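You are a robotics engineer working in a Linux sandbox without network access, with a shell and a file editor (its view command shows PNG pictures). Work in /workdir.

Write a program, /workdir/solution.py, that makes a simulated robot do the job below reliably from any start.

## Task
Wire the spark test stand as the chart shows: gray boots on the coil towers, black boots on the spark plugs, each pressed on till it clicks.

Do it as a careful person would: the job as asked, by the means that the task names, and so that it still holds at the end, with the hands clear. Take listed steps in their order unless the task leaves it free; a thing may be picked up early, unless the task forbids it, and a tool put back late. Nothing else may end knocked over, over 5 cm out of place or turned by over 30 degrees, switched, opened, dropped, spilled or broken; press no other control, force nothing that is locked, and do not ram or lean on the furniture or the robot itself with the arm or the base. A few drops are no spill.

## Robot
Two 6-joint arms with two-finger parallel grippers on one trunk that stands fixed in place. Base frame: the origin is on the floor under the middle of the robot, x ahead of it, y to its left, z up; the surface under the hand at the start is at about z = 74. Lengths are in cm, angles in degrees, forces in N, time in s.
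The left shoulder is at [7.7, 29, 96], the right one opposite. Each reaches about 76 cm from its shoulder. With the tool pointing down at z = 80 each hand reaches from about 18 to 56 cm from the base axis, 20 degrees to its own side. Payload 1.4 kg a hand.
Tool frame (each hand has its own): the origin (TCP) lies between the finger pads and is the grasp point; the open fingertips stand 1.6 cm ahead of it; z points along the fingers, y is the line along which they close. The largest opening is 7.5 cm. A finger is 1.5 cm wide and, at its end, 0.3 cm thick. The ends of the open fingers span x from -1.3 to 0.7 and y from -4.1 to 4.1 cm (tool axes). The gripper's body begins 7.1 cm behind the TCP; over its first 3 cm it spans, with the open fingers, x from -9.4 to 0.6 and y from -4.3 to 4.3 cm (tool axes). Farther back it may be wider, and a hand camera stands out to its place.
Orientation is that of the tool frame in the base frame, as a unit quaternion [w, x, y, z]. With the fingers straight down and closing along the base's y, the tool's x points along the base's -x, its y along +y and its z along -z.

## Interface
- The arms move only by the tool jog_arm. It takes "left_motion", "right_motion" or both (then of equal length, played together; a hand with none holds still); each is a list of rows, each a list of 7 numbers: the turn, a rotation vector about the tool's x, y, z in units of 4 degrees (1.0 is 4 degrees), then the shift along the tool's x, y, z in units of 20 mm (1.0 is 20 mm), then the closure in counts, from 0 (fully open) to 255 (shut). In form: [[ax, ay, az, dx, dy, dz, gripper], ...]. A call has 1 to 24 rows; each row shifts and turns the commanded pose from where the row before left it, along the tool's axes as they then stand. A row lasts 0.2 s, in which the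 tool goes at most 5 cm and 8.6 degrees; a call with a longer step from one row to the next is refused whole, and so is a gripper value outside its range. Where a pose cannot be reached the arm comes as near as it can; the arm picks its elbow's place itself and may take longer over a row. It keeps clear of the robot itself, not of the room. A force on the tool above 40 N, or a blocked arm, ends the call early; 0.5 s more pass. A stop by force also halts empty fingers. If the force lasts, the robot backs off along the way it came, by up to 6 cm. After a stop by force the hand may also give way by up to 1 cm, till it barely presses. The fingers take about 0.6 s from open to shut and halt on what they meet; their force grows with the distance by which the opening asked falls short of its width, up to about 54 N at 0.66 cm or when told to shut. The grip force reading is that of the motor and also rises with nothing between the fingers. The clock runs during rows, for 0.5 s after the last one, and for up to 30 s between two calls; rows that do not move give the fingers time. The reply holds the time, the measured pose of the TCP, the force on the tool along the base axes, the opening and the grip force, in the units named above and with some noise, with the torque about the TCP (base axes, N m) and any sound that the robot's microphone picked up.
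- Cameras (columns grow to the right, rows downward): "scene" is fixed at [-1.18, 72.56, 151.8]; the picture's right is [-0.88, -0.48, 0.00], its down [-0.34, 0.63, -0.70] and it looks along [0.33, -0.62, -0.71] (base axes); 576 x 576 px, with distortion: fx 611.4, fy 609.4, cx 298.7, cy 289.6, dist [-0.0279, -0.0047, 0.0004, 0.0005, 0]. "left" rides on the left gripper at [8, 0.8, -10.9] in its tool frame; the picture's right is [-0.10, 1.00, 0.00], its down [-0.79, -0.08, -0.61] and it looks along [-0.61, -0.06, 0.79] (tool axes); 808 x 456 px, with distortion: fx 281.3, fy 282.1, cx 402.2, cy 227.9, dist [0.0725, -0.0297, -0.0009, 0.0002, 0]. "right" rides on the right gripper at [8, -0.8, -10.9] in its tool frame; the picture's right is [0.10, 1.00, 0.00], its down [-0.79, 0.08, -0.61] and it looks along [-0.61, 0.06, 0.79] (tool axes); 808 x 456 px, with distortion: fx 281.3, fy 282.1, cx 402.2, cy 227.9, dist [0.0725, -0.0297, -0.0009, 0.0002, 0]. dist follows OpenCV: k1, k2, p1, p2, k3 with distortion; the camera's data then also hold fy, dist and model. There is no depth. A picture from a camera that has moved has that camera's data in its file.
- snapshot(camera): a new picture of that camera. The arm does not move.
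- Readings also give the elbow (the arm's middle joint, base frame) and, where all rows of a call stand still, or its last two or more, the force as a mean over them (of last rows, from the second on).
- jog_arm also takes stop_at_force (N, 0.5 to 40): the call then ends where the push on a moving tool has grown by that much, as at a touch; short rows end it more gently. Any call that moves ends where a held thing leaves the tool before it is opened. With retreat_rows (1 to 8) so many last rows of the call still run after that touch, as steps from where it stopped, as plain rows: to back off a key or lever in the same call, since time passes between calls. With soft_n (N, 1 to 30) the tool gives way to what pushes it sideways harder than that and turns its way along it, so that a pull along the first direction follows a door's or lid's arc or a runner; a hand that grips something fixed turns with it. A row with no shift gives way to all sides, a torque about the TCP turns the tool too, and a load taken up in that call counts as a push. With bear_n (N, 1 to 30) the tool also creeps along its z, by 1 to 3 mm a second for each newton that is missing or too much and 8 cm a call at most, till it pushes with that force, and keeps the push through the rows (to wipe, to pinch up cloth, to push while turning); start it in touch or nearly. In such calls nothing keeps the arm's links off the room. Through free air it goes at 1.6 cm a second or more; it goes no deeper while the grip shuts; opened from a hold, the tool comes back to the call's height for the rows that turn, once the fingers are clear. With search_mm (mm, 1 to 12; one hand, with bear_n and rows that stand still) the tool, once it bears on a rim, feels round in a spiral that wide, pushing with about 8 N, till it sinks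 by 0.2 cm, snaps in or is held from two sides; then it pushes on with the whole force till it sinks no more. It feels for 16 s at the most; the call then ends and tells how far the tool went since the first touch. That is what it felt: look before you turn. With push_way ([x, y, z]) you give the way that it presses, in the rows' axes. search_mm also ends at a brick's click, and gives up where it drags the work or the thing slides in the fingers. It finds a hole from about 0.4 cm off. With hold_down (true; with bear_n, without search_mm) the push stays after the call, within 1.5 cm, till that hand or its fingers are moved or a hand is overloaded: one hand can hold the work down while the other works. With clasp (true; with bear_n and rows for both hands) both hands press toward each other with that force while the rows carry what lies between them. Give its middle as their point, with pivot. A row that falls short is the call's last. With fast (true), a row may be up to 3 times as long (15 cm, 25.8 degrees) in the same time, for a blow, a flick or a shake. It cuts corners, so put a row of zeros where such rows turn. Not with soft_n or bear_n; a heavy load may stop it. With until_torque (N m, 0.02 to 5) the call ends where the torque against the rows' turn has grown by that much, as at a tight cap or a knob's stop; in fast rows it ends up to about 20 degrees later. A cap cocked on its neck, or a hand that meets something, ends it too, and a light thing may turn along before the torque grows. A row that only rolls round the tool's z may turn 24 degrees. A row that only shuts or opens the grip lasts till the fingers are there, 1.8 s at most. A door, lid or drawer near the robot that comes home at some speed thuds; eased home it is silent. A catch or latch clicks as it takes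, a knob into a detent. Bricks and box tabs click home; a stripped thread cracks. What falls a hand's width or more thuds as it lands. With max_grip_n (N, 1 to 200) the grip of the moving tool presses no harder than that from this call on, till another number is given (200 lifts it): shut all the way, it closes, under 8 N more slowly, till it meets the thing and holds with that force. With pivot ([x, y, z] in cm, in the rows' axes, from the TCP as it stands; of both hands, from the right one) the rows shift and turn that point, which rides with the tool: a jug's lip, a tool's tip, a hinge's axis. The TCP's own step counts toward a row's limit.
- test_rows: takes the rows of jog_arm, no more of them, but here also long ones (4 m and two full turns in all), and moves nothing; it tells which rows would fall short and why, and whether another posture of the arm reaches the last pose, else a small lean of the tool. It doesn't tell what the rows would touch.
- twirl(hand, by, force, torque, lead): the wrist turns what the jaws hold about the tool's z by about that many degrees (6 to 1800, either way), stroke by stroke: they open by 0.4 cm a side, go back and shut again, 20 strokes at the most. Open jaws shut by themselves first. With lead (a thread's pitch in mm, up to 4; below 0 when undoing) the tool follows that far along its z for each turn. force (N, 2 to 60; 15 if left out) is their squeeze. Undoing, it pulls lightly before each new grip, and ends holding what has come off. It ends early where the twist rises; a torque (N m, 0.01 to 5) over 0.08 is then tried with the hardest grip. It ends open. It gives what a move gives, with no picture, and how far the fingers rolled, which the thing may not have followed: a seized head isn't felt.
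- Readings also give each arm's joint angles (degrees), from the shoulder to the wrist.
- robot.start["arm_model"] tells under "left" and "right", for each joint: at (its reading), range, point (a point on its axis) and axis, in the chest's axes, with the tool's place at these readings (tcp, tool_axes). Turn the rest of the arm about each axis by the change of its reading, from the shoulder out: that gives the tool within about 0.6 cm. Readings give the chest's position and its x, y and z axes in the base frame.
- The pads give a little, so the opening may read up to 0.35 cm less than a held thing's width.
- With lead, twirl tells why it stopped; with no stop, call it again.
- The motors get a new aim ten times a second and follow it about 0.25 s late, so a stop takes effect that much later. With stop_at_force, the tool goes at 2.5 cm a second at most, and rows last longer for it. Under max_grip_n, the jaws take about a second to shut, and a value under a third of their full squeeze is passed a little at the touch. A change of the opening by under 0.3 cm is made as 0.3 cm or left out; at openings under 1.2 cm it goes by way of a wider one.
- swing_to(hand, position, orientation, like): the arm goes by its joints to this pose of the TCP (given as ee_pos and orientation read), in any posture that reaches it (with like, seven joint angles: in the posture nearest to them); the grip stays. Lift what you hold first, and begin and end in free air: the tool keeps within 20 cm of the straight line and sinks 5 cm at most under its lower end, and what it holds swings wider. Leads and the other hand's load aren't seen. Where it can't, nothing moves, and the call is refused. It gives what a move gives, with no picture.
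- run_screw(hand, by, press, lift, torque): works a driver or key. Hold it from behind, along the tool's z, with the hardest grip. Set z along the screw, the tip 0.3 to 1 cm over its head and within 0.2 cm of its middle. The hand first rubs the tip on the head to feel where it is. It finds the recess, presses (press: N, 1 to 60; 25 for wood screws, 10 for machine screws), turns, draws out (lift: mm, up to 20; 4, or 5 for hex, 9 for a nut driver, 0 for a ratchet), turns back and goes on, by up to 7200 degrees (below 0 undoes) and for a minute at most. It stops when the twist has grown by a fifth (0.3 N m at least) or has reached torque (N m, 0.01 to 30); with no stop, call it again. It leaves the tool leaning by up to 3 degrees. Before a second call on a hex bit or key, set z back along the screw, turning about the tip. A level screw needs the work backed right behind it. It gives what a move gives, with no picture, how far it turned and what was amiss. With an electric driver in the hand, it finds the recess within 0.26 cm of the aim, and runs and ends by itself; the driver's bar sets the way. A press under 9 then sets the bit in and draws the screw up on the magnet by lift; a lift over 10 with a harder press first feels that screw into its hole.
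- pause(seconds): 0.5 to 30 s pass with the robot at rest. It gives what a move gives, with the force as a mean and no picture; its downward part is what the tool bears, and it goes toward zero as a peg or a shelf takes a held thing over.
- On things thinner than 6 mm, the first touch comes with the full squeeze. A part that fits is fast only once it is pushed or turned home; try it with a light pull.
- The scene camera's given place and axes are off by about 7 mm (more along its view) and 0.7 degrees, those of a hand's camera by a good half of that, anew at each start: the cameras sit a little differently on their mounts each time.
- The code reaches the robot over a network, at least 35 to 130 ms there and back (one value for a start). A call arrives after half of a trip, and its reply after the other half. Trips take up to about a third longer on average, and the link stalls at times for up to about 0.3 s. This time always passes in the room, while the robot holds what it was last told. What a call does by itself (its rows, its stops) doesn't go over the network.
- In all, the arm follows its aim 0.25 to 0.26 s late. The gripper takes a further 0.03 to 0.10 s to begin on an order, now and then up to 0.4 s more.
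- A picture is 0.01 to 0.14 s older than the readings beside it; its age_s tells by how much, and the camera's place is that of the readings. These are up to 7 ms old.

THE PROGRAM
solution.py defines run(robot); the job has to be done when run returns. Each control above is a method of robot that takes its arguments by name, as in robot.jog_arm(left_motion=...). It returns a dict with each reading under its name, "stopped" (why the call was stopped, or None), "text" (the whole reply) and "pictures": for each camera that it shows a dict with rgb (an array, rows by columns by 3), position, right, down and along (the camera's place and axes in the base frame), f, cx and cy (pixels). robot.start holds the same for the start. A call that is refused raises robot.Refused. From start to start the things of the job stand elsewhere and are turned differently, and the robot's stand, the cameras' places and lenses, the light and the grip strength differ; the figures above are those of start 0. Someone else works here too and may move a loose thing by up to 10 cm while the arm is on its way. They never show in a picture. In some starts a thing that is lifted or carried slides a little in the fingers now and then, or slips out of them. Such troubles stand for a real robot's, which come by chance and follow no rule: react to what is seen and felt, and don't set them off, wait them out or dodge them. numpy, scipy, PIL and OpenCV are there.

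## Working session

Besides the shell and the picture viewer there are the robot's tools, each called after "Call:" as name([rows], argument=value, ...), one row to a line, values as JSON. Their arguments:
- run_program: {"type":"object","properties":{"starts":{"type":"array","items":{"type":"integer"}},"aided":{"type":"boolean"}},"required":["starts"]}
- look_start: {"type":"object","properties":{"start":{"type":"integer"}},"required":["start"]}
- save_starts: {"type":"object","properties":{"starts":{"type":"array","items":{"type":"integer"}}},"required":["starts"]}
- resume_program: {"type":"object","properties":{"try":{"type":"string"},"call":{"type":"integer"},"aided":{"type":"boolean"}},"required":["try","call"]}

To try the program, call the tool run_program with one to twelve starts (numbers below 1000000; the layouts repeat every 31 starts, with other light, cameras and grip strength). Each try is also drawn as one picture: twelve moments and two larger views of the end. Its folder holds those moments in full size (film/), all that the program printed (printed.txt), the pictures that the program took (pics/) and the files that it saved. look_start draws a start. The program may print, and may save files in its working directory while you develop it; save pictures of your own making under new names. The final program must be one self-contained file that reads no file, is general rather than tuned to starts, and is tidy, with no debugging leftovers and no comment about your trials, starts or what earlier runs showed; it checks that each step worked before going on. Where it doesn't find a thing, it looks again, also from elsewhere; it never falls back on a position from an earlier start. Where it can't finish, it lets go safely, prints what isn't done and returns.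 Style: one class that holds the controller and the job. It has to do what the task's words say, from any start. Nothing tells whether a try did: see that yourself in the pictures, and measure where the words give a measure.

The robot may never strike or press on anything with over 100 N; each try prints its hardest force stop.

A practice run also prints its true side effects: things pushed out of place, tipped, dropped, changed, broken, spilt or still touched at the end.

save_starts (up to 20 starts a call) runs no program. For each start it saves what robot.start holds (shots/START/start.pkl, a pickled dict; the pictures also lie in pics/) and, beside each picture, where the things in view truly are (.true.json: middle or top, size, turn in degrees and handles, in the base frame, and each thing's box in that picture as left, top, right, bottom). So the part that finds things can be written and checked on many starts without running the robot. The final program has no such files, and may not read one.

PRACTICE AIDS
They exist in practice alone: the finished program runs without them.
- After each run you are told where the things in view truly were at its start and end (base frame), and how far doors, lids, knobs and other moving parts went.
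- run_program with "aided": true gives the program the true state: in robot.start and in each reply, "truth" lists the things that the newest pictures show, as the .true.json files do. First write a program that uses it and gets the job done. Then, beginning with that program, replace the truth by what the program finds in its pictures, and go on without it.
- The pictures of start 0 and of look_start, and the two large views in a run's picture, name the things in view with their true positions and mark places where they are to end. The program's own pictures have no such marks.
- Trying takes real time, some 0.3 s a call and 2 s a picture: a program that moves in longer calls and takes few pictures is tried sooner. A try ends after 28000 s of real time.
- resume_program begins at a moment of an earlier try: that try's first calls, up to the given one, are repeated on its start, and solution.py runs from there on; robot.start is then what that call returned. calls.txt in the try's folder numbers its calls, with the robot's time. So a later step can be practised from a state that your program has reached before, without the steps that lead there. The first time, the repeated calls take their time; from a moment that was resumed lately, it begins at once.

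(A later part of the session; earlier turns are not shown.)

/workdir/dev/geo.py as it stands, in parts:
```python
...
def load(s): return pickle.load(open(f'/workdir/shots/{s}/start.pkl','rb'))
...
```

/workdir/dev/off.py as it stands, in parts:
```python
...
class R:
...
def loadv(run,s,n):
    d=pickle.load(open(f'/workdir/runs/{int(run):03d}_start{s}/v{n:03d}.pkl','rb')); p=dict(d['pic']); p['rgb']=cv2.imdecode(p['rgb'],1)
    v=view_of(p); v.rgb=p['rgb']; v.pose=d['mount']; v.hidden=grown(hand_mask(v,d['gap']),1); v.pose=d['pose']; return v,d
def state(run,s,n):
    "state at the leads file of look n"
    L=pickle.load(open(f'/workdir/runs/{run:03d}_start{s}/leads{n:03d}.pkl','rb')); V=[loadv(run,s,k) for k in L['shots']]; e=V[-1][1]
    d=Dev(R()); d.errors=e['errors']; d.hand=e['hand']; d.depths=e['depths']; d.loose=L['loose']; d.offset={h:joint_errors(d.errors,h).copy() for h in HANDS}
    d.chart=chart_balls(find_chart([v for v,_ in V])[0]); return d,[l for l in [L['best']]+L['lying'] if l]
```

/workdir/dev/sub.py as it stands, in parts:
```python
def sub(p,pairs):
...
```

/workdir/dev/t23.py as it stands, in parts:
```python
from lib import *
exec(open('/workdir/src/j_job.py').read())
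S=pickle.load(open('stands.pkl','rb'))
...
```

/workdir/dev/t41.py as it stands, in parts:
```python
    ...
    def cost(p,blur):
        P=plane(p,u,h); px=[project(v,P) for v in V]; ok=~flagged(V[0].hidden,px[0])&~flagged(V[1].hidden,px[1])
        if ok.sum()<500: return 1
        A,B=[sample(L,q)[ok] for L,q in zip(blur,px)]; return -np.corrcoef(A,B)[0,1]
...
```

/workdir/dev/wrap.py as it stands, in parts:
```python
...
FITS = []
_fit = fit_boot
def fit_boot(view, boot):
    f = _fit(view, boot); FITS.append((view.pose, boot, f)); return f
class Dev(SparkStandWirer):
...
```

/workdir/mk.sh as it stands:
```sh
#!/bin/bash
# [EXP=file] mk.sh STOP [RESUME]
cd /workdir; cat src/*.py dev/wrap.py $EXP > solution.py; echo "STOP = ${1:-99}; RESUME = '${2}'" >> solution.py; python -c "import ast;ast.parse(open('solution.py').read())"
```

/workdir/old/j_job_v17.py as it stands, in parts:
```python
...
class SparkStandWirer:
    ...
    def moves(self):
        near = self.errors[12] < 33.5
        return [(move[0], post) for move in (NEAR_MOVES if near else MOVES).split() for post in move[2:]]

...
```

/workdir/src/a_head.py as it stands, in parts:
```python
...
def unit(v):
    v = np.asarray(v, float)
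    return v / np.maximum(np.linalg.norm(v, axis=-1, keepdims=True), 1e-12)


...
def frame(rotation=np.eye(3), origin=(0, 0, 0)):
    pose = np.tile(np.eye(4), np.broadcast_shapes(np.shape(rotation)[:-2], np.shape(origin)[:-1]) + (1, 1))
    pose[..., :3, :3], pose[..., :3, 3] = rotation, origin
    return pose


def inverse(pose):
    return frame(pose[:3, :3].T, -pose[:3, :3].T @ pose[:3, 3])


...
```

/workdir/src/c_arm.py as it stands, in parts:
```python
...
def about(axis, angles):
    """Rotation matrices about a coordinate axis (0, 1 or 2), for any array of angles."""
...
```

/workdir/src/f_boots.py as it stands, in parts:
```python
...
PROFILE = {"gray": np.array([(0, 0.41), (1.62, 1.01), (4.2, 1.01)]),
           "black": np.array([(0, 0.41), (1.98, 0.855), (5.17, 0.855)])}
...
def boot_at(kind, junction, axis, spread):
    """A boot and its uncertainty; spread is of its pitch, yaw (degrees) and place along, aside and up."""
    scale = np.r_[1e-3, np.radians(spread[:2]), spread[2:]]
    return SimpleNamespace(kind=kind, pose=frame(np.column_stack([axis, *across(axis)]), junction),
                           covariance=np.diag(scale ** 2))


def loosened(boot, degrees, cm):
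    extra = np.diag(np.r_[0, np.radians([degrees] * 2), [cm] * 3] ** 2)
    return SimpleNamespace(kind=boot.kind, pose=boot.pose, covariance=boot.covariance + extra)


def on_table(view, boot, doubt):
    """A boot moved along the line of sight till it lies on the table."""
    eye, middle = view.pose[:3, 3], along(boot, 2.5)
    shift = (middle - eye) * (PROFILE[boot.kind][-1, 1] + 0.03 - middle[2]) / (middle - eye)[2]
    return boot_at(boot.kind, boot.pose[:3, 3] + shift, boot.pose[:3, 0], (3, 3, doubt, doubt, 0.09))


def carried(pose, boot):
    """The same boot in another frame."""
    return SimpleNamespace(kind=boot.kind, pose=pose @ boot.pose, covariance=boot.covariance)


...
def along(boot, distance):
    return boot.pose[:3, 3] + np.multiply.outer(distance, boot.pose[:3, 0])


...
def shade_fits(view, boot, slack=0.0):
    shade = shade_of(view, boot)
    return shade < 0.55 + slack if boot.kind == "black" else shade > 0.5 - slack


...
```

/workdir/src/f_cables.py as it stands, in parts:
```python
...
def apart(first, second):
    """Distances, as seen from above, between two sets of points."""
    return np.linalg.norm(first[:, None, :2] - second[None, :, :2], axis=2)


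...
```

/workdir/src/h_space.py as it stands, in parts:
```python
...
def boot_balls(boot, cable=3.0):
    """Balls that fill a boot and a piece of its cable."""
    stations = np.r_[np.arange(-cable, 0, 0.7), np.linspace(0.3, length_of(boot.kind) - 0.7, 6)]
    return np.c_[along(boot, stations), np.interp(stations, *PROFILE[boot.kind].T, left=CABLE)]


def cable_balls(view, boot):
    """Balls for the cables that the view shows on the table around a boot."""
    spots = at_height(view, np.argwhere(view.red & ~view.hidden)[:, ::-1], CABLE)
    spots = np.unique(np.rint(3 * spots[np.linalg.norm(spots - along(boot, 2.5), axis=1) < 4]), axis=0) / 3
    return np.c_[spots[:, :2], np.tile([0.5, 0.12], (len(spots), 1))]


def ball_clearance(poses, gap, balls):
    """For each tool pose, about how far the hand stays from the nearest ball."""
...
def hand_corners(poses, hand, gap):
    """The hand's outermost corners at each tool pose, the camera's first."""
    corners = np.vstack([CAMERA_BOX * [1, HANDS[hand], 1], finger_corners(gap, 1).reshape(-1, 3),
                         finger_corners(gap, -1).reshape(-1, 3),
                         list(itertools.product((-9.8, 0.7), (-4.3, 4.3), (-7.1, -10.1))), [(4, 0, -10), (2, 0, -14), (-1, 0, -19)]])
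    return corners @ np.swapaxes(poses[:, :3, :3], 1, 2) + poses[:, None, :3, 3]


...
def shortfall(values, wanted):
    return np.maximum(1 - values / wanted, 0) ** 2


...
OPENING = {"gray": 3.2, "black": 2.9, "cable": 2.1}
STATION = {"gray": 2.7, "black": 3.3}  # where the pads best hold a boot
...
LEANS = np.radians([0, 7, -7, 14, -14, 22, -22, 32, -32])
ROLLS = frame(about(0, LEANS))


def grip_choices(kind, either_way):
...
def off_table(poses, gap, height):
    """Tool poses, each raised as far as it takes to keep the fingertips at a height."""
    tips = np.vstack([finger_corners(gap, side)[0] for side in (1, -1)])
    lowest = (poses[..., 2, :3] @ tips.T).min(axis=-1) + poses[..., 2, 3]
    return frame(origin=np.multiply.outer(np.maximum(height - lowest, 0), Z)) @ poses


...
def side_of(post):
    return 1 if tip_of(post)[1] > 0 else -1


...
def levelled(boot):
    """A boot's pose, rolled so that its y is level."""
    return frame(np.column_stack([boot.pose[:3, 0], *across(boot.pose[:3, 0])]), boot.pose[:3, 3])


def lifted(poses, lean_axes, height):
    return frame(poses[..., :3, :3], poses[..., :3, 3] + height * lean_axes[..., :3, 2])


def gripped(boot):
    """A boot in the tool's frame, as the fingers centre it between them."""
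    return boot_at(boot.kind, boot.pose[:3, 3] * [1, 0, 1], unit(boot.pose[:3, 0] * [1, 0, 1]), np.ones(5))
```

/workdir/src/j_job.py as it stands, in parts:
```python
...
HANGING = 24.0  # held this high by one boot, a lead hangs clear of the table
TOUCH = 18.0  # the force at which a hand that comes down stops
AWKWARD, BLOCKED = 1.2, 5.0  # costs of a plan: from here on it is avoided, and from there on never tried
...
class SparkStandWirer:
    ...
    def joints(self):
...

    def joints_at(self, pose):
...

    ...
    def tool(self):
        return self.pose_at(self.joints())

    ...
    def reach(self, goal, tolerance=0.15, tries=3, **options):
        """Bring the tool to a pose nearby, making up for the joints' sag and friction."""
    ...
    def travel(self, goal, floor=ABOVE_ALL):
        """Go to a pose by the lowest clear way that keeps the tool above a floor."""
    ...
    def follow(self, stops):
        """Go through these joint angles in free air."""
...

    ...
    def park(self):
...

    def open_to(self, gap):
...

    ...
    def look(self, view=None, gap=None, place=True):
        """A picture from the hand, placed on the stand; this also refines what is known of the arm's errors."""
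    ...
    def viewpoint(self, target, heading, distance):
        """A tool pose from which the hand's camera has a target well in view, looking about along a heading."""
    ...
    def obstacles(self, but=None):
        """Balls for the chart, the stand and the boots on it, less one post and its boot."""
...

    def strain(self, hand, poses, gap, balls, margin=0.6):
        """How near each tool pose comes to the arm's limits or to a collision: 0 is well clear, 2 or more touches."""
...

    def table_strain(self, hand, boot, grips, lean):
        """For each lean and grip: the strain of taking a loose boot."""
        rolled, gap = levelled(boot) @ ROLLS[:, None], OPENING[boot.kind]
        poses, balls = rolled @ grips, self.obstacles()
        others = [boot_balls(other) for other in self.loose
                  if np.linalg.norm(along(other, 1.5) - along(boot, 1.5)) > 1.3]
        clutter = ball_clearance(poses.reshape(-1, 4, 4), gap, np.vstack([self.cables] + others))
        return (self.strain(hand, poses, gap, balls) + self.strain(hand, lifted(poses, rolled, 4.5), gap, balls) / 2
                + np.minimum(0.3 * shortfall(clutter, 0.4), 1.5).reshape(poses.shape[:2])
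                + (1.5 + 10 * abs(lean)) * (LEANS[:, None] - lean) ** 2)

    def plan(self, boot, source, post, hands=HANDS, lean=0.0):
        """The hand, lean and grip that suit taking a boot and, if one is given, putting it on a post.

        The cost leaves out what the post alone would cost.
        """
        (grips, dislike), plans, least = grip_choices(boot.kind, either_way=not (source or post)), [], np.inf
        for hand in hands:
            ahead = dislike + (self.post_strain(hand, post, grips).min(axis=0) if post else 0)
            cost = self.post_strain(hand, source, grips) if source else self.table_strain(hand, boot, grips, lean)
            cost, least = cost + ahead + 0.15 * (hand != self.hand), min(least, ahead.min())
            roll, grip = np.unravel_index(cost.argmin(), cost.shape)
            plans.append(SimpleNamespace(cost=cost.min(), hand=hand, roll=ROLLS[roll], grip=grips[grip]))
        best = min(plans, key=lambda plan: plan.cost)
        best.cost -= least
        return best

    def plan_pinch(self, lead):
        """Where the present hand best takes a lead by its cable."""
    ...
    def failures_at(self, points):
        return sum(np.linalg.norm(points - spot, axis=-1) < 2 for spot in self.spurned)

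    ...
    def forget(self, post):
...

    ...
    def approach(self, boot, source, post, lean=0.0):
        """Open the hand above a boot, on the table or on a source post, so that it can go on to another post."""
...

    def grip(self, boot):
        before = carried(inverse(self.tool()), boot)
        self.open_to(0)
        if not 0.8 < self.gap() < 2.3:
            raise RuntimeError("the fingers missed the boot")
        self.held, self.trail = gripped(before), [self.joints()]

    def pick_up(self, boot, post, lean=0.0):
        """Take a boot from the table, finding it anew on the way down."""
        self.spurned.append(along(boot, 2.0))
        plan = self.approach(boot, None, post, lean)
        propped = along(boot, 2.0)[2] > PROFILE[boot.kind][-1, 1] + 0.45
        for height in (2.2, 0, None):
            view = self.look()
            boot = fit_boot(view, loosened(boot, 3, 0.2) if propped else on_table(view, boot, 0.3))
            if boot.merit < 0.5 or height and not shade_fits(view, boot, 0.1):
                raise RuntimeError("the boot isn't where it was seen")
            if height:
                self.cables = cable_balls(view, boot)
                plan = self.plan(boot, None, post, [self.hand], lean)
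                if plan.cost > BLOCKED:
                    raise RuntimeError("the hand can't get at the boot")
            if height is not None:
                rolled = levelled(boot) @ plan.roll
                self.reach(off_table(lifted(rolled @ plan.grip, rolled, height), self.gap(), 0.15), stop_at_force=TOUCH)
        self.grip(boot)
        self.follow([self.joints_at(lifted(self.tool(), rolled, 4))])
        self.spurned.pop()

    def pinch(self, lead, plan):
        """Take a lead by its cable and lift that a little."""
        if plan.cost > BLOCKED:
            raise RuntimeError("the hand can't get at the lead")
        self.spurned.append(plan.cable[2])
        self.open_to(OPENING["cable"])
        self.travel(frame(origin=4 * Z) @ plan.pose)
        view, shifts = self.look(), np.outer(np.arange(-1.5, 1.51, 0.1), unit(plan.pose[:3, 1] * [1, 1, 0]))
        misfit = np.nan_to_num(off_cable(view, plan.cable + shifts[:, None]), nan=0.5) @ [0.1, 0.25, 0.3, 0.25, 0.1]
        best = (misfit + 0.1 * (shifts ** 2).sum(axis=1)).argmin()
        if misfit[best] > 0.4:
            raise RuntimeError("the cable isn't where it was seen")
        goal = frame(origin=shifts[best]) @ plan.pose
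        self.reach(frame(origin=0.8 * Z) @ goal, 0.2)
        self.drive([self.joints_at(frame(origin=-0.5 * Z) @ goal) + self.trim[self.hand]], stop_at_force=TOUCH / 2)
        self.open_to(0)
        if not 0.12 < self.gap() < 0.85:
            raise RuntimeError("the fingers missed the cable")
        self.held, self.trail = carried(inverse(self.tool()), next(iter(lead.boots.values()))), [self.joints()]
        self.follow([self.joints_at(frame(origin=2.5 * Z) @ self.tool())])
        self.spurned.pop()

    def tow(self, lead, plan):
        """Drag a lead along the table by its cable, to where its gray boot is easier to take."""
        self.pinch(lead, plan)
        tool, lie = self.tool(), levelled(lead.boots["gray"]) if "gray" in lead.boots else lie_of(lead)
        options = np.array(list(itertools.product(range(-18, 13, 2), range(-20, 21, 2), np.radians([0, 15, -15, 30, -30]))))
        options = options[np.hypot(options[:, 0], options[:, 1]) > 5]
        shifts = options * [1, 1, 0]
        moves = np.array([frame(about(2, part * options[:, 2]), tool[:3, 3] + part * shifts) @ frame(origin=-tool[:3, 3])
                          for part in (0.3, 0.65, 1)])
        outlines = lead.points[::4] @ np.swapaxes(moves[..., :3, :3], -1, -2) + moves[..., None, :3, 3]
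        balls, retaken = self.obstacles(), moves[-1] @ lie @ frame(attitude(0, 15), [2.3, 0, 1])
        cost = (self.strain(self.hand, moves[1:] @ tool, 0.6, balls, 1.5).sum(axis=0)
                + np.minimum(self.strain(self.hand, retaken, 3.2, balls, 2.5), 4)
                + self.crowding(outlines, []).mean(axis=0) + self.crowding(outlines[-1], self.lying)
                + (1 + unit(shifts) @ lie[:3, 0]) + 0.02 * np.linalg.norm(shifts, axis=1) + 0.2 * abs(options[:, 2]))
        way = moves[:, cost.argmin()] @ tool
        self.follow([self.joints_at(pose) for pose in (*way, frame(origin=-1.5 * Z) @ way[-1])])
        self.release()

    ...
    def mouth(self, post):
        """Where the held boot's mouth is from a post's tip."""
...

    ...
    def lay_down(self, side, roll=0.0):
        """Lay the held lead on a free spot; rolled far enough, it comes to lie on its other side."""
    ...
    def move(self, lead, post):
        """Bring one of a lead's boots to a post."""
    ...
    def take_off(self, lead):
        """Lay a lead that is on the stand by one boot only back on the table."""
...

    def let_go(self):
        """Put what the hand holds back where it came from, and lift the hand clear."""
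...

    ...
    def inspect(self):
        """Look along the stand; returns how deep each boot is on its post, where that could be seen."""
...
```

View /workdir/dev/z.png

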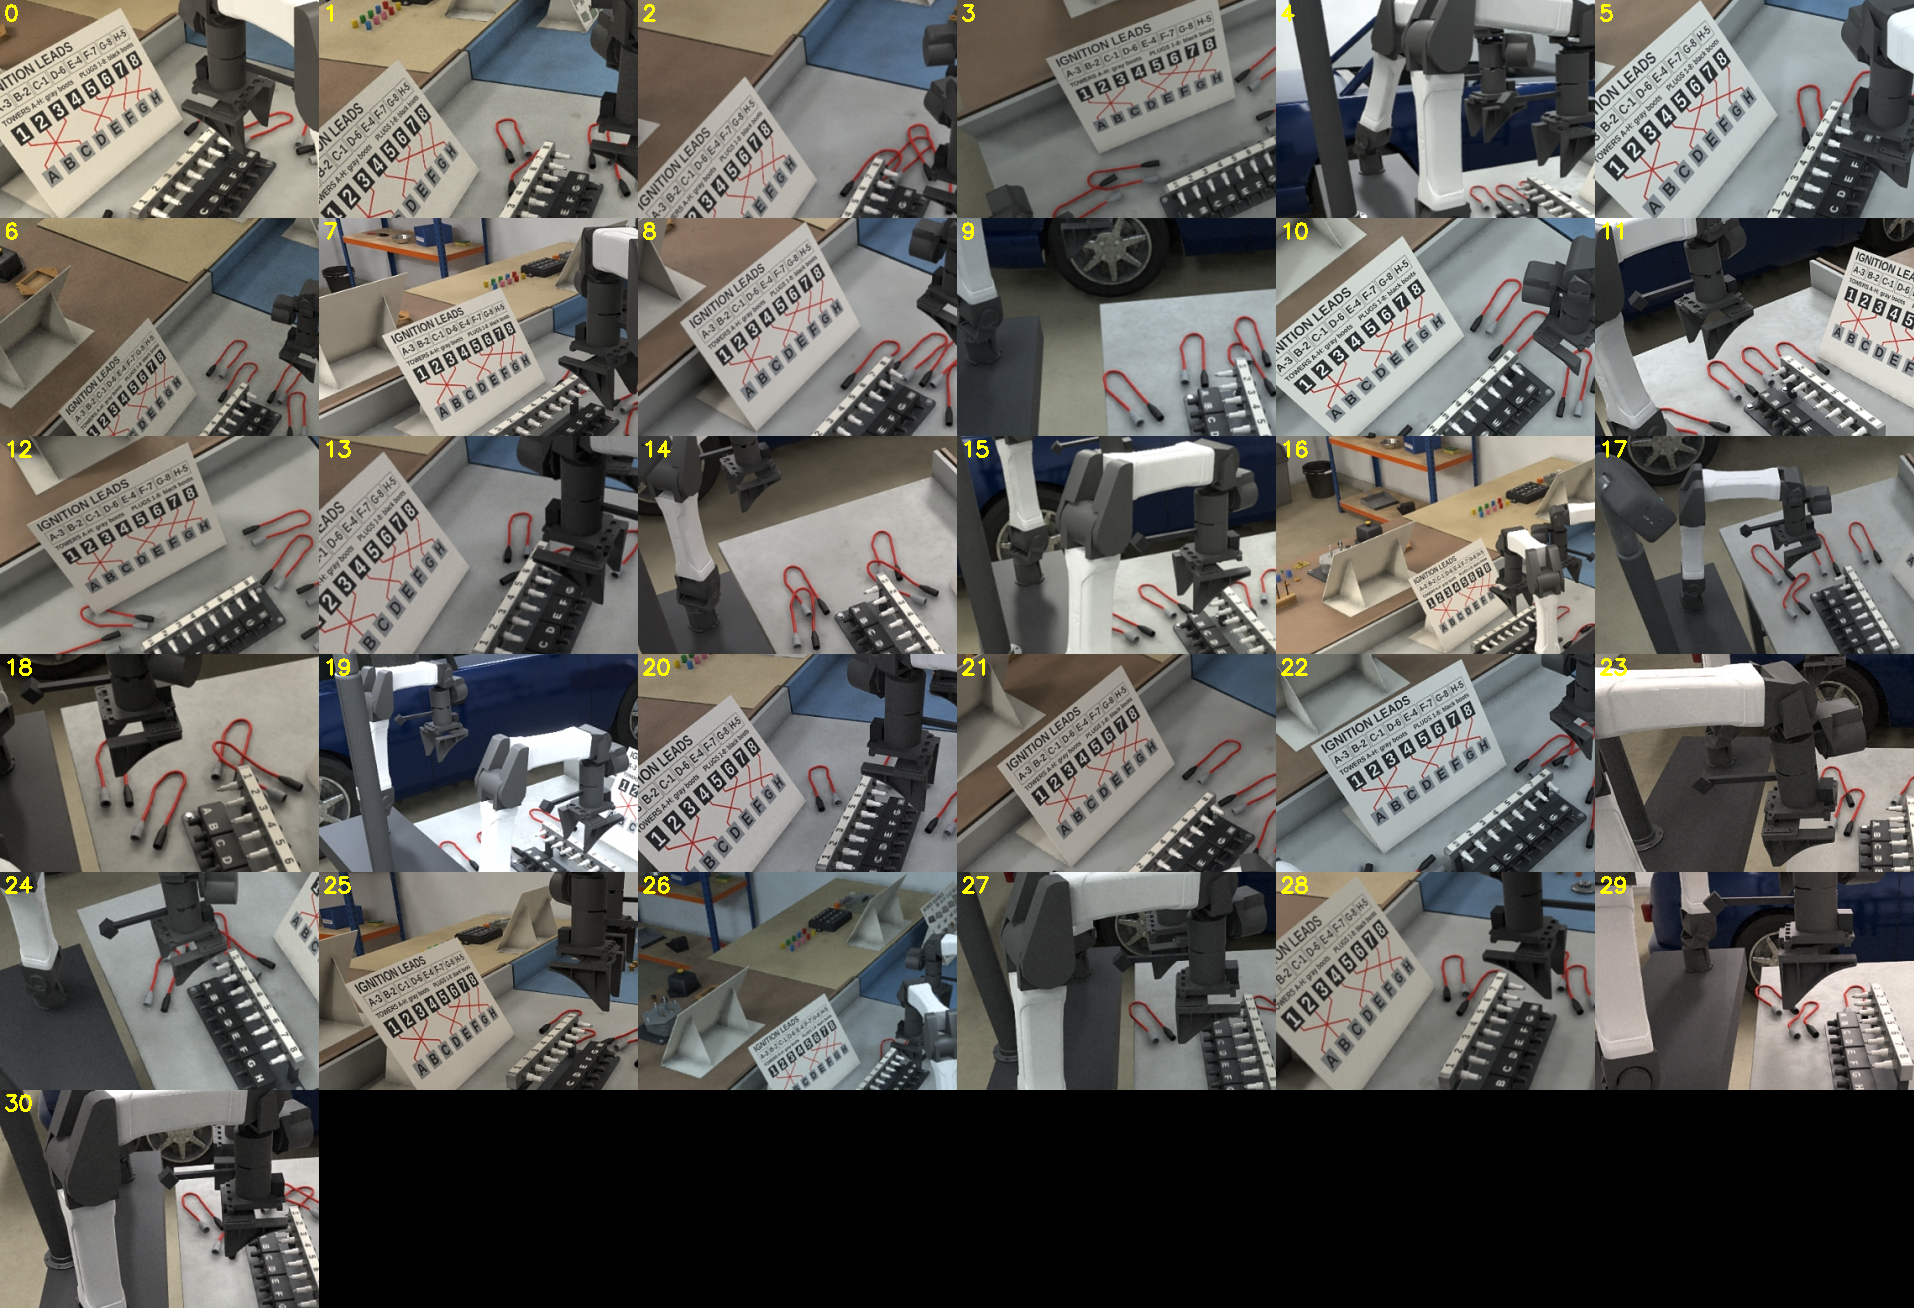

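```bash
cd /workdir && cp -r src old/src_v23 && cat dev/sub.py && python - <<'E'
import sys; sys.path.insert(0,'dev')
from sub import sub
sub('src/h_space.py',[
('''                         list(itertools.product((-9.8, 0.7), (-4.3, 4.3), (-7.1, -10.1))), [(4, 0, -10), (2, 0, -14), (-1, 0, -19)]])''',
'''                         list(itertools.product((-9.8, 0.7), (-4.3, 4.3), (-7.1, -10.1))), [(4, 0, -10), (2, 0, -14)],
                         list(itertools.product((-8.5, 0), (-4, 4), (-19, -26)))])'''),
('''ROLLS = frame(about(0, LEANS))
''','''ROLLS = frame(about(0, LEANS))
SIDESTEPS = np.array([0, 0.25, -0.25, 0.5, -0.5])
'''),
])
sub('src/j_job.py',[
('TOUCH = 18.0','TOUCH = 20.0'),
(('''    def table_strain(self''','''    def plan(self'''),'''    def finger_room(self, poses, boot):
        """For each sidestep and tool pose: the room that the open fingers have about a loose boot."""
        gap, poses = OPENING[boot.kind], poses.reshape(-1, 4, 4)
        clutter = np.vstack([self.cables] + [boot_balls(other) for other in self.loose
                                             if np.linalg.norm(along(other, 0.5) - along(boot, 0.5)) > 1.1])
        return np.array([np.minimum(ball_clearance(poses @ frame(origin=step * Y), gap, clutter), 0.6 - abs(step))
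                         for step in SIDESTEPS])

    def table_strain(self, hand, boot, grips, lean):
        """For each lean and grip: the strain of taking a loose boot."""
        rolled, gap = levelled(boot) @ ROLLS[:, None], OPENING[boot.kind]
        poses, balls = rolled @ grips, self.obstacles()
        return (self.strain(hand, poses, gap, balls) + self.strain(hand, lifted(poses, rolled, 4.5), gap, balls) / 2
                + np.minimum(0.3 * shortfall(self.finger_room(poses, boot).max(axis=0), 0.4), 1.5).reshape(poses.shape[:2])
                + (1.5 + 10 * abs(lean)) * (LEANS[:, None] - lean) ** 2)

'''),
(('''    def grip(self, boot):''','''    def pinch(self'''),'''    def squeeze(self, least, most):
        """Shut the fingers; returns whether they press on something of such a width."""
        self.open_to(0)
        return least < self.gap() < most and self.reply[self.hand + "_gripper_force"] > 15

    def grip(self, boot):
        before = carried(inverse(self.tool()), boot)
        if along(before, STATION[boot.kind])[2] > 1.6:
            raise RuntimeError("the fingers didn't get down beside the boot")
        if not self.squeeze(0.8, 2.3):
            raise RuntimeError("the fingers missed the boot")
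        self.held, self.trail = gripped(before), [self.joints()]

    def pick_up(self, boot, post, lean=0.0):
        """Take a boot from the table, finding it anew on the way down."""
        self.spurned.append(along(boot, 2.0))
        plan = self.approach(boot, None, post, lean)
        propped = along(boot, 2.0)[2] > PROFILE[boot.kind][-1, 1] + 0.45
        for height in (2.2, 0, None):
            view, was = self.look(), along(boot, 1.5)
            boot = fit_boot(view, loosened(boot, 3, 0.2) if propped else on_table(view, boot, 0.3))
            self.loose = [carried(frame(origin=along(boot, 1.5) - was), other) for other in self.loose]
            if boot.merit < 0.5 or height and not shade_fits(view, boot, 0.1):
                raise RuntimeError("the boot isn't where it was seen")
            if height:
                self.cables = cable_balls(view, boot)
                plan = self.plan(boot, None, post, [self.hand], lean)
                if plan.cost > BLOCKED:
                    raise RuntimeError("the hand can't get at the boot")
            if height is not None:
                rolled = levelled(boot) @ plan.roll
                room = self.finger_room(rolled @ plan.grip, boot)[:, 0]
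                goal = rolled @ plan.grip @ frame(origin=SIDESTEPS[(room - 0.3 * abs(SIDESTEPS)).argmax()] * Y)
                self.reach(off_table(lifted(goal, rolled, height), self.gap(), 0.15), stop_at_force=TOUCH)
        self.grip(boot)
        self.follow([self.joints_at(lifted(self.tool(), rolled, 4))])
        if self.gap() < 0.8:
            raise RuntimeError("the boot has slipped")
        self.spurned.pop()

'''),
('''stop_at_force=TOUCH / 2)
        self.open_to(0)
        if not 0.12 < self.gap() < 0.85:''','''stop_at_force=TOUCH)
        if not self.squeeze(0.12, 0.85):'''),
('''                + (1 + unit(shifts) @ lie[:3, 0]) + 0.02 * np.linalg.norm(shifts, axis=1) + 0.2 * abs(options[:, 2]))
        way = moves[:, cost.argmin()] @ tool
''','''                + 2 * shortfall(41 - abs(retaken[:, 1, 3]), 8)
                + (1 + unit(shifts) @ lie[:3, 0]) + 0.02 * np.linalg.norm(shifts, axis=1) + 0.2 * abs(options[:, 2]))
        way = moves[:, cost.argmin()] @ tool
        if apart(lead.points, self.chart[self.chart[:, 2] < 2]).min() < 2:  # drawn up from under the chart, which stays put
            way = frame(origin=np.outer((17, 13, 7, 0), Z)) @ [tool, *way]
'''),
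])
E
grep -h "squeeze gap" runs/020_*/log.txt runs/023_*/log.txt | awk '{print $3, $4}' | sort -n -k2 | awk 'NR%6==1' | tr '\n' ';'; ./mk.sh 99
```

```text
def sub(p,pairs):
    s=open(p).read()
    for a,b in pairs:
        if isinstance(a,tuple):
            i=s.index(a[0]); j=s.index(a[1],i); s=s[:i]+b+s[j:]
        else:
            assert s.count(a)==1,(a,s.count(a)); s=s.replace(a,b)
    open(p,'w').write(s)
1.52 0.6;0.0 45.9;1.24 52.6;1.22 52.9;1.65 53.4;1.23 53.9;1.21 54.1;1.23 54.3;1.65 55.5;1.66 55.7;1.22 56.2;1.23 56.5;1.22 57.6;1.64 57.8;1.22 58.1;1.22 58.3;1.66 58.3;0.55 58.5;
```

Call:
run_program(starts=[32,53,42,56])

```text
start 32: the program ran to its end; ended at 39 s after 20 calls; force stops 0; side effects: none; picture: runs/024_start32/film.png
truly, at the start (base frame, cm): red ignition lead middle [38.1, 23.1, 74.5]; gray boot middle [34.6, 13.7, 75.0], turned 18.0 degrees; black boot middle [38.9, 12.6, 74.9], turned 98.0 degrees; red ignition lead middle [38.6, -36.0, 74.5]; gray boot middle [32.9, -28.1, 75.0], turned 51.0 degrees; black boot middle [36.5, -25.5, 74.9], turned 58.0 degrees; red ignition lead middle [47.1, 30.9, 74.5]; gray boot middle [42.9, 21.7, 75.0], turned 14.0 degrees; black boot middle [47.2, 20.3, 74.9], turned 95.0 degrees; red ignition lead middle [46.8, -44.2, 74.5]; gray boot middle [41.9, -35.4, 75.0], turned -168.0 degrees; black boot middle [46.0, -33.7, 74.9], turned 35.0 degrees; red ignition lead middle [63.7, 14.8, 75.0]; gray boot middle [58.9, 6.7, 75.1], turned 1.0 degrees; black boot middle [62.6, 4.2, 74.9], turned 17.0 degrees; red ignition lead middle [59.1, -28.8, 74.5]
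truly, at the end (base frame, cm): red ignition lead middle [38.1, 23.1, 74.5]; gray boot middle [34.6, 13.7, 75.0], turned 18.0 degrees; black boot middle [38.9, 12.6, 74.9], turned 98.0 degrees; red ignition lead middle [38.6, -36.0, 74.5]; gray boot middle [32.9, -28.1, 75.0], turned 51.0 degrees; black boot middle [36.5, -25.5, 74.9], turned 58.0 degrees; red ignition lead middle [47.1, 30.9, 74.5]; gray boot middle [42.9, 21.7, 75.0], turned 14.0 degrees; black boot middle [47.2, 20.3, 74.9], turned 95.0 degrees; red ignition lead middle [46.8, -44.2, 74.5]; gray boot middle [41.9, -35.4, 75.0], turned -168.0 degrees; black boot middle [46.0, -33.7, 74.9], turned 35.0 degrees; red ignition lead middle [63.7, 14.8, 75.0]; gray boot middle [58.9, 6.7, 75.1], turned 1.0 degrees; black boot middle [62.6, 4.2, 74.9], turned 17.0 degrees; red ignition lead middle [59.1, -28.8, 74.5]
AttributeError: 'int' object has no attribute 'max'
op 0 t 38.9 real 59 {}

start 53: the program ran to its end; ended at 39 s after 20 calls; force stops 0; side effects: none; picture: runs/024_start53/film.png
truly, at the start (base frame, cm): red ignition lead middle [27.7, 16.6, 75.1]; gray boot middle [23.1, 7.7, 75.0], turned 147.0 degrees; black boot middle [27.4, 6.1, 74.8], turned 162.0 degrees; red ignition lead middle [29.7, -30.5, 74.5]; gray boot middle [22.6, -23.3, 75.0], turned 48.0 degrees; black boot middle [26.0, -20.5, 74.9], turned 129.0 degrees; red ignition lead middle [30.7, 30.8, 74.5]; gray boot middle [31.5, 20.8, 75.0], turned -164.0 degrees; black boot middle [35.8, 21.6, 74.9], turned 53.0 degrees; red ignition lead middle [37.7, -41.4, 74.5]; gray boot middle [32.2, -32.9, 75.1], turned -106.0 degrees; black boot middle [35.0, -31.3, 74.9], turned -157.0 degrees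; red ignition lead middle [46.8, 23.1, 74.5]; gray boot middle [45.7, 13.0, 75.0], turned 32.0 degrees; black boot middle [49.9, 13.1, 74.9], turned 8.0 degrees; red ignition lead middle [50.1, -45.1, 74.9]
truly, at the end (base frame, cm): red ignition lead middle [27.7, 16.6, 75.1]; gray boot middle [23.1, 7.7, 75.0], turned 147.0 degrees; black boot middle [27.4, 6.1, 74.8], turned 162.0 degrees; red ignition lead middle [29.7, -30.5, 74.5]; gray boot middle [22.6, -23.3, 75.0], turned 48.0 degrees; black boot middle [26.0, -20.5, 74.9], turned 129.0 degrees; red ignition lead middle [30.7, 30.8, 74.5]; gray boot middle [31.5, 20.8, 75.0], turned -164.0 degrees; black boot middle [35.8, 21.6, 74.9], turned 53.0 degrees; red ignition lead middle [37.7, -41.4, 74.5]; gray boot middle [32.2, -32.9, 75.1], turned -106.0 degrees; black boot middle [35.0, -31.3, 74.9], turned -157.0 degrees; red ignition lead middle [46.8, 23.1, 74.5]; gray boot middle [45.7, 13.0, 75.0], turned 32.0 degrees; black boot middle [49.9, 13.1, 74.9], turned 8.0 degrees; red ignition lead middle [50.1, -45.1, 74.9]
AttributeError: 'int' object has no attribute 'max'
op 0 t 39.1 real 61 {}

start 42: the program ran to its end; ended at 39 s after 19 calls; force stops 0; side effects: none; picture: runs/024_start42/film.png
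truly, at the start (base frame, cm): red ignition lead middle [22.0, 54.6, 74.5]; gray boot middle [23.9, 44.7, 75.0], turned 102.0 degrees; black boot middle [28.2, 46.0, 74.9], turned -160.0 degrees; red ignition lead middle [32.4, -3.7, 74.5]; gray boot middle [25.0, 3.2, 75.0], turned 60.0 degrees; black boot middle [27.6, 5.6, 74.9], turned -147.0 degrees; red ignition lead middle [39.6, 63.6, 74.5]; gray boot middle [37.0, 53.9, 75.0], turned 23.0 degrees; black boot middle [41.3, 53.2, 74.9], turned 103.0 degrees; red ignition lead middle [45.3, -3.3, 75.0]; gray boot middle [43.4, 6.2, 75.1], turned -161.0 degrees; black boot middle [45.5, 6.8, 74.9], turned -170.0 degrees; red ignition lead middle [49.9, 63.4, 74.5]; gray boot middle [46.8, 53.8, 75.0], turned 20.0 degrees; black boot middle [51.1, 52.9, 74.9], turned 101.0 degrees; red ignition lead middle [55.1, 0.5, 74.5]
truly, at the end (base frame, cm): red ignition lead middle [22.0, 54.6, 74.5]; gray boot middle [23.9, 44.7, 75.0], turned 102.0 degrees; black boot middle [28.2, 46.0, 74.9], turned -160.0 degrees; red ignition lead middle [32.4, -3.7, 74.5]; gray boot middle [25.0, 3.2, 75.0], turned 60.0 degrees; black boot middle [27.6, 5.6, 74.9], turned -147.0 degrees; red ignition lead middle [39.6, 63.6, 74.5]; gray boot middle [37.0, 53.9, 75.0], turned 23.0 degrees; black boot middle [41.3, 53.2, 74.9], turned 103.0 degrees; red ignition lead middle [45.3, -3.3, 75.0]; gray boot middle [43.4, 6.2, 75.1], turned -161.0 degrees; black boot middle [45.5, 6.8, 74.9], turned -170.0 degrees; red ignition lead middle [49.9, 63.4, 74.5]; gray boot middle [46.8, 53.8, 75.0], turned 20.0 degrees; black boot middle [51.1, 52.9, 74.9], turned 101.0 degrees; red ignition lead middle [55.1, 0.5, 74.5]
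AttributeError: 'int' object has no attribute 'max'
op 0 t 39.0 real 56 {}

start 56: the program ran to its end; ended at 36 s after 19 calls; force stops 0; side effects: none; picture: runs/024_start56/film.png
truly, at the start (base frame, cm): red ignition lead middle [27.2, 39.2, 74.6]; gray boot middle [24.1, 28.7, 75.0], turned 178.0 degrees; black boot middle [33.7, 30.0, 75.0], turned -76.0 degrees; red ignition lead middle [22.2, -30.1, 74.5]; gray boot middle [21.2, -20.0, 75.0], turned 10.0 degrees; black boot middle [25.6, -20.1, 74.9], turned 18.0 degrees; red ignition lead middle [48.8, 20.7, 74.8]; gray boot middle [45.3, 11.9, 75.1], turned 155.0 degrees; black boot middle [49.7, 10.9, 74.9], turned 172.0 degrees; red ignition lead middle [30.5, -36.2, 74.5]; gray boot middle [32.5, -26.2, 75.0], turned -6.0 degrees; black boot middle [36.7, -27.5, 74.9], turned 1.0 degrees; red ignition lead middle [30.6, 32.7, 74.5]; gray boot middle [35.2, 22.9, 75.0], turned 47.0 degrees; black boot middle [41.9, 30.8, 74.9], turned -118.0 degrees; red ignition lead middle [46.3, -27.6, 74.5]
truly, at the end (base frame, cm): red ignition lead middle [27.2, 39.2, 74.6]; gray boot middle [24.1, 28.7, 75.0], turned 178.0 degrees; black boot middle [33.7, 30.0, 75.0], turned -76.0 degrees; red ignition lead middle [22.2, -30.1, 74.5]; gray boot middle [21.2, -20.0, 75.0], turned 10.0 degrees; black boot middle [25.6, -20.1, 74.9], turned 18.0 degrees; red ignition lead middle [48.8, 20.7, 74.8]; gray boot middle [45.3, 11.9, 75.1], turned 155.0 degrees; black boot middle [49.7, 10.9, 74.9], turned 172.0 degrees; red ignition lead middle [30.5, -36.2, 74.5]; gray boot middle [32.5, -26.2, 75.0], turned -6.0 degrees; black boot middle [36.7, -27.5, 74.9], turned 1.0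 degrees; red ignition lead middle [30.6, 32.7, 74.5]; gray boot middle [35.2, 22.9, 75.0], turned 47.0 degrees; black boot middle [41.9, 30.8, 74.9], turned -118.0 degrees; red ignition lead middle [46.3, -27.6, 74.5]
AttributeError: 'int' object has no attribute 'max'
op 0 t 36.1 real 56 {}
```

```bash
cd /workdir && python - <<'E'
import sys; sys.path.insert(0,'dev')
from sub import sub
sub('src/j_job.py',[('''        return sum(np.linalg.norm(points - spot, axis=-1) < 2 for spot in self.spurned)''',
'''        return np.sum([np.linalg.norm(points - spot, axis=-1) < 2 for spot in self.spurned], axis=0)''')])
E
./mk.sh 99; cat > dev/smoke.py <<'E'
exec(open('/workdir/dev/off.py').read())
import builtins
run_,s_,n_=map(int,sys.argv[1:4])
d,L=state(run_,s_,n_); S=pickle.load(open(f'/workdir/runs/{run_:03d}_start{s_}/leads{n_:03d}.pkl','rb')); V=[loadv(run_,s_,k)[0] for k in S['shots']]
LOG=[]
def W(*a):
    t=' '.join(map(str,a))
    if '#' in t or '==' in t: print(t[:170])
d.t0=0; d.reply['t']=0; loose=list(d.loose)
def survey(spots):
    for p,h,k in spots: d.travel(d.viewpoint(p,h,k))
    d.loose=list(loose); d.views=V; return V
d.survey=survey; d.look=lambda *a,**k: V[0]; d.flush=lambda:None
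def fit_boot(v,b):
    if v is V[0] and FAKE: b=copy(b); b.merit=1; FITS.append((0,b,b)); return b
    return _fit(v,b)
FAKE=True; shade_fits=lambda *a:True; fit_held=lambda v,b,g:b
_j=R.jog_arm
def jog(s,**k):
    r=_j(s,**k); r['left_gripper_force']=r['right_gripper_force']=50
    if getattr(d,'thin',0): r[d.hand+'_finger_gap']=min(r[d.hand+'_finger_gap'],.6) if d.counts[d.hand]==255 else r[d.hand+'_finger_gap']
    if d.quiet: r['text']='t: snap' if d.mouth(d.quiet)[0]>1.7 else 't:'
    return r
R.jog_arm=jog; R.swing_to=lambda s,**k:s.r
_p=Dev.pinch
def pinch(s,l,p):
    global off_cable
    o=off_cable; off_cable=lambda v,p:np.zeros(p.shape[:-1]); s.thin=1
    try: _p(s,l,p)
    finally: off_cable=o; s.thin=0
Dev.pinch=pinch
post='D' if d.hand=='left' else 'E'
t=time.time(); d.move(post,post); print(time.time()-t)
d.loose=[]; 
def fb(lead): return boot_at('black',np.array([-5.5,8.6*side_of(post),.86]),X,np.ones(5))
d.find_black=fb; d.move(post,'3' if post=='D' else '4'); d.move(post,'6' if post=='D' else '5'); print(d.places,d.depths)
d.forget('6' if post=='D' else '5'); d.take_off(post)
d.tow(L[-1],d.plan_pinch(L[-1])); d.pick_up(L[0].boots['gray'],None,-.35); d.lay_down(1,1.3); d.let_go(); d.inspect(); d.park()
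E
time python dev/smoke.py 23 12 8
```

```text
== op 0 D->D c0 t0 real 1798211033
    # LEAD look 0 g[-5.36 13.91  1.07] yaw-113 up2 m1.04 wing 1 ends 2 others 3Traceback (most recent call last):
  File "/workdir/dev/smoke.py", line 33, in <module>
    t=time.time(); d.move(post,post); print(time.time()-t)
                   ~~~~~~^^^^^^^^^^^
  File "<string>", line 1954, in move
  File "<string>", line 1766, in move
  File "<string>", line 1716, in put
  File "<string>", line 1944, in check_held
TypeError: 'NoneType' object does not support item assignment

real	0m6.461s
user	0m6.151s
sys	0m0.476s
```

```bash
cd /workdir && sed -i 's/d.flush=lambda:None/d.flush=lambda:None; d.pending={}/' dev/smoke.py && time python dev/smoke.py 23 12 8
```

```text
== op 0 D->D c0 t0 real 1798211045
    # LEAD look 0 g[-5.36 13.91  1.07] yaw-113 up2 m1.04 wing 1 ends 2 others 3
4.671493291854858
== op 1 D->3 c0 t0 real 1798211050
== op 2 D->6 c0 t0 real 1798211050
{('D', 'gray'): 'D', ('D', 'black'): '6'} {'D': 1.75, '6': 2.200000000000001}
    # LAY (1,)
    # PINCHPLAN cost 0.91 [29.44 25.51  1.8 ] y29 l-0 p36
    # PINCH look 1
    # LAY (1, 1.3)
== op 3 inspect look 1
    # INSPECT 
real	0m8.313s
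user	0m7.858s
sys	0m0.647s
```

Call:
run_program(starts=[32,53,42,56])

```text
start 32: the program ran to its end; ended at 1444 s after 1049 calls; force stops 1, the hardest at 40 N; side effects: none; picture: runs/025_start32/film.png
truly, at the start (base frame, cm): red ignition lead middle [38.1, 23.1, 74.5]; gray boot middle [34.6, 13.7, 75.0], turned 18.0 degrees; black boot middle [38.9, 12.6, 74.9], turned 98.0 degrees; red ignition lead middle [38.6, -36.0, 74.5]; gray boot middle [32.9, -28.1, 75.0], turned 51.0 degrees; black boot middle [36.5, -25.5, 74.9], turned 58.0 degrees; red ignition lead middle [47.1, 30.9, 74.5]; gray boot middle [42.9, 21.7, 75.0], turned 14.0 degrees; black boot middle [47.2, 20.3, 74.9], turned 95.0 degrees; red ignition lead middle [46.8, -44.2, 74.5]; gray boot middle [41.9, -35.4, 75.0], turned -168.0 degrees; black boot middle [46.0, -33.7, 74.9], turned 35.0 degrees; red ignition lead middle [63.7, 14.8, 75.0]; gray boot middle [58.9, 6.7, 75.1], turned 1.0 degrees; black boot middle [62.6, 4.2, 74.9], turned 17.0 degrees; red ignition lead middle [59.1, -28.8, 74.5]
truly, at the end (base frame, cm): red ignition lead middle [35.1, -8.7, 82.2]; gray boot middle [40.8, -4.0, 77.8], turned -77.0 degrees; black boot middle [46.7, -12.0, 84.4], turned 93.0 degrees; red ignition lead middle [34.7, -4.6, 82.4]; gray boot middle [40.8, -8.0, 77.8], turned 175.0 degrees; black boot middle [46.7, -4.0, 84.4], turned 87.0 degrees; red ignition lead middle [34.3, 5.5, 81.8]; gray boot middle [40.8, 0.0, 77.8], turned 82.0 degrees; black boot middle [46.7, 8.0, 84.3], turned 94.0 degrees; red ignition lead middle [34.7, -13.3, 82.5]; gray boot middle [40.8, -12.0, 77.8], turned 113.0 degrees; black boot middle [46.7, -16.0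, 84.3], turned 78.0 degrees; red ignition lead middle [34.6, 3.9, 82.3]; gray boot middle [40.8, 4.0, 77.8], turned 92.0 degrees; black boot middle [46.7, 4.0, 84.4], turned 93.0 degrees; red ignition lead middle [35.0, -15.7, 82.6]
op 20 t 1444.0 real 2580 {'D': 1.6, 'E': 1.7, '4': 2.2, 'F': 1.6, 'G': 1.7, 'H': 1.7, '8': 2.3, '7': 2.2, '6': 2.2, '5': 2.3, 'C': 1.7, 'B': 1.7, '2': 2.3, 'A': 1.7, '1': 2.2, '3': 2.3}

start 53: the program ran to its end; ended at 404 s after 303 calls; force stops 16, the hardest at 49 N; side effects: ht lead a is still touched; ht lead is still touched; picture: runs/025_start53/film.png
truly, at the start (base frame, cm): red ignition lead middle [27.7, 16.6, 75.1]; gray boot middle [23.1, 7.7, 75.0], turned 147.0 degrees; black boot middle [27.4, 6.1, 74.8], turned 162.0 degrees; red ignition lead middle [29.7, -30.5, 74.5]; gray boot middle [22.6, -23.3, 75.0], turned 48.0 degrees; black boot middle [26.0, -20.5, 74.9], turned 129.0 degrees; red ignition lead middle [30.7, 30.8, 74.5]; gray boot middle [31.5, 20.8, 75.0], turned -164.0 degrees; black boot middle [35.8, 21.6, 74.9], turned 53.0 degrees; red ignition lead middle [37.7, -41.4, 74.5]; gray boot middle [32.2, -32.9, 75.1], turned -106.0 degrees; black boot middle [35.0, -31.3, 74.9], turned -157.0 degrees; red ignition lead middle [46.8, 23.1, 74.5]; gray boot middle [45.7, 13.0, 75.0], turned 32.0 degrees; black boot middle [49.9, 13.1, 74.9], turned 8.0 degrees; red ignition lead middle [50.1, -45.1, 74.9]
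truly, at the end (base frame, cm): red ignition lead middle [22.5, 0.3, 79.0]; gray boot middle [29.9, 2.9, 77.2], turned -93.0 degrees; black boot middle [33.4, 2.1, 80.6], turned -112.0 degrees; red ignition lead middle [29.7, -30.5, 74.5]; gray boot middle [22.6, -23.3, 75.0], turned 48.0 degrees; black boot middle [26.0, -20.5, 74.9], turned 129.0 degrees; red ignition lead middle [15.2, 8.2, 75.6]; gray boot middle [25.2, 6.2, 78.6], turned 141.0 degrees; black boot middle [24.7, 13.7, 74.8], turned 105.0 degrees; red ignition lead middle [37.7, -41.4, 74.5]; gray boot middle [32.2, -32.9, 75.1], turned -106.0 degrees; black boot middle [35.0, -31.3, 74.9], turned -157.0 degrees; red ignition lead middle [46.8, 23.1, 74.5]; black boot middle [49.9, 13.1, 74.9], turned 8.0 degrees; red ignition lead middle [50.1, -45.1, 74.9]; gray boot middle [47.2, -35.9, 75.1], turned -153.0 degrees
1 move D to 5: the boot has come off 5
2 move D to 5: the black boot wasn't found
2 take_off D: the boot has come off B
3 move D to B: the boot wouldn't go on
4 move D to B: the boot wouldn't go on
op 4 t 404.2 real 997 {}

start 42: the program ran to its end; ended at 1175 s after 761 calls; force stops 0; side effects: none; picture: runs/025_start42/film.png
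truly, at the start (base frame, cm): red ignition lead middle [22.0, 54.6, 74.5]; gray boot middle [23.9, 44.7, 75.0], turned 102.0 degrees; black boot middle [28.2, 46.0, 74.9], turned -160.0 degrees; red ignition lead middle [32.4, -3.7, 74.5]; gray boot middle [25.0, 3.2, 75.0], turned 60.0 degrees; black boot middle [27.6, 5.6, 74.9], turned -147.0 degrees; red ignition lead middle [39.6, 63.6, 74.5]; gray boot middle [37.0, 53.9, 75.0], turned 23.0 degrees; black boot middle [41.3, 53.2, 74.9], turned 103.0 degrees; red ignition lead middle [45.3, -3.3, 75.0]; gray boot middle [43.4, 6.2, 75.1], turned -161.0 degrees; black boot middle [45.5, 6.8, 74.9], turned -170.0 degrees; red ignition lead middle [49.9, 63.4, 74.5]; gray boot middle [46.8, 53.8, 75.0], turned 20.0 degrees; black boot middle [51.1, 52.9, 74.9], turned 101.0 degrees; red ignition lead middle [55.1, 0.5, 74.5]
truly, at the end (base frame, cm): red ignition lead middle [29.8, 26.6, 82.8]; black boot middle [41.7, 23.0, 84.4], turned 91.0 degrees; red ignition lead middle [30.3, 27.2, 83.0]; gray boot middle [35.8, 27.0, 77.8], turned 91.0 degrees; black boot middle [41.7, 31.0, 84.4], turned 89.0 degrees; red ignition lead middle [39.6, 63.6, 74.5]; gray boot middle [37.0, 53.9, 75.0], turned 23.0 degrees; black boot middle [41.3, 53.2, 74.9], turned 103.0 degrees; red ignition lead middle [29.4, 18.9, 81.5]; gray boot middle [35.8, 23.0, 77.8], turned -90.0 degrees; black boot middle [41.7, 19.0, 84.4], turned 87.0 degrees; red ignition lead middle [49.9, 63.4, 74.5]; gray boot middle [46.8, 53.8, 75.0], turned 20.0 degrees; red ignition lead middle [29.4, 14.9, 81.5]; gray boot middle [35.8, 19.0, 77.8], turned 94.0 degrees; black boot middle [41.7, 15.0, 84.4], turned 87.0 degrees
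8 move H to H: the fingers missed the cable
9 move H to H: the fingers missed the cable
10 move H to H: the fingers missed the cable
11 move H to H: the fingers missed the cable
16 move H to 5: the boot isn't where it was seen
op 16 t 1175.2 real 1924 {'D': 1.7, 'E': 1.6, '4': 2.2, 'F': 1.7, 'G': 1.7, 'H': 1.7, '8': 2.2, '7': 2.2, '6': 2.3}

start 56: the program ran to its end; ended at 345 s after 232 calls; force stops 0; side effects: none; picture: runs/025_start56/film.png
truly, at the start (base frame, cm): red ignition lead middle [27.2, 39.2, 74.6]; gray boot middle [24.1, 28.7, 75.0], turned 178.0 degrees; black boot middle [33.7, 30.0, 75.0], turned -76.0 degrees; red ignition lead middle [22.2, -30.1, 74.5]; gray boot middle [21.2, -20.0, 75.0], turned 10.0 degrees; black boot middle [25.6, -20.1, 74.9], turned 18.0 degrees; red ignition lead middle [48.8, 20.7, 74.8]; gray boot middle [45.3, 11.9, 75.1], turned 155.0 degrees; black boot middle [49.7, 10.9, 74.9], turned 172.0 degrees; red ignition lead middle [30.5, -36.2, 74.5]; gray boot middle [32.5, -26.2, 75.0], turned -6.0 degrees; black boot middle [36.7, -27.5, 74.9], turned 1.0 degrees; red ignition lead middle [30.6, 32.7, 74.5]; gray boot middle [35.2, 22.9, 75.0], turned 47.0 degrees; black boot middle [41.9, 30.8, 74.9], turned -118.0 degrees; red ignition lead middle [46.3, -27.6, 74.5]
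truly, at the end (base frame, cm): red ignition lead middle [35.6, 46.0, 74.5]; gray boot middle [40.6, 36.8, 75.0], turned 54.0 degrees; black boot middle [45.9, 41.9, 74.9], turned -124.0 degrees; red ignition lead middle [22.2, -30.1, 74.5]; gray boot middle [21.2, -20.0, 75.0], turned 10.0 degrees; black boot middle [25.6, -20.1, 74.9], turned 18.0 degrees; red ignition lead middle [48.8, 20.7, 74.8]; gray boot middle [45.3, 11.9, 75.1], turned 155.0 degrees; black boot middle [49.7, 10.9, 74.9], turned 172.0 degrees; red ignition lead middle [30.5, -36.2, 74.5]; gray boot middle [32.5, -26.2, 75.0], turned -6.0 degrees; black boot middle [36.7, -27.5, 74.9], turned 1.0 degrees; red ignition lead middle [25.0, 0.6, 81.4]; gray boot middle [30.2, 8.9, 77.8], turned 0.0 degrees; black boot middle [36.0, -2.9, 84.3], turned 100.0 degrees; red ignition lead middle [46.3, -27.6, 74.5]
1 move D to 5: the fingers didn't get down beside the boot
2 move D to 5: the boot has come off 5
5 move D to D: the boot has come off B
6 move D to D: the gray boot has come off
7 move D to D: the gray boot has come off
op 7 t 344.8 real 627 {'5': 1.6}
```

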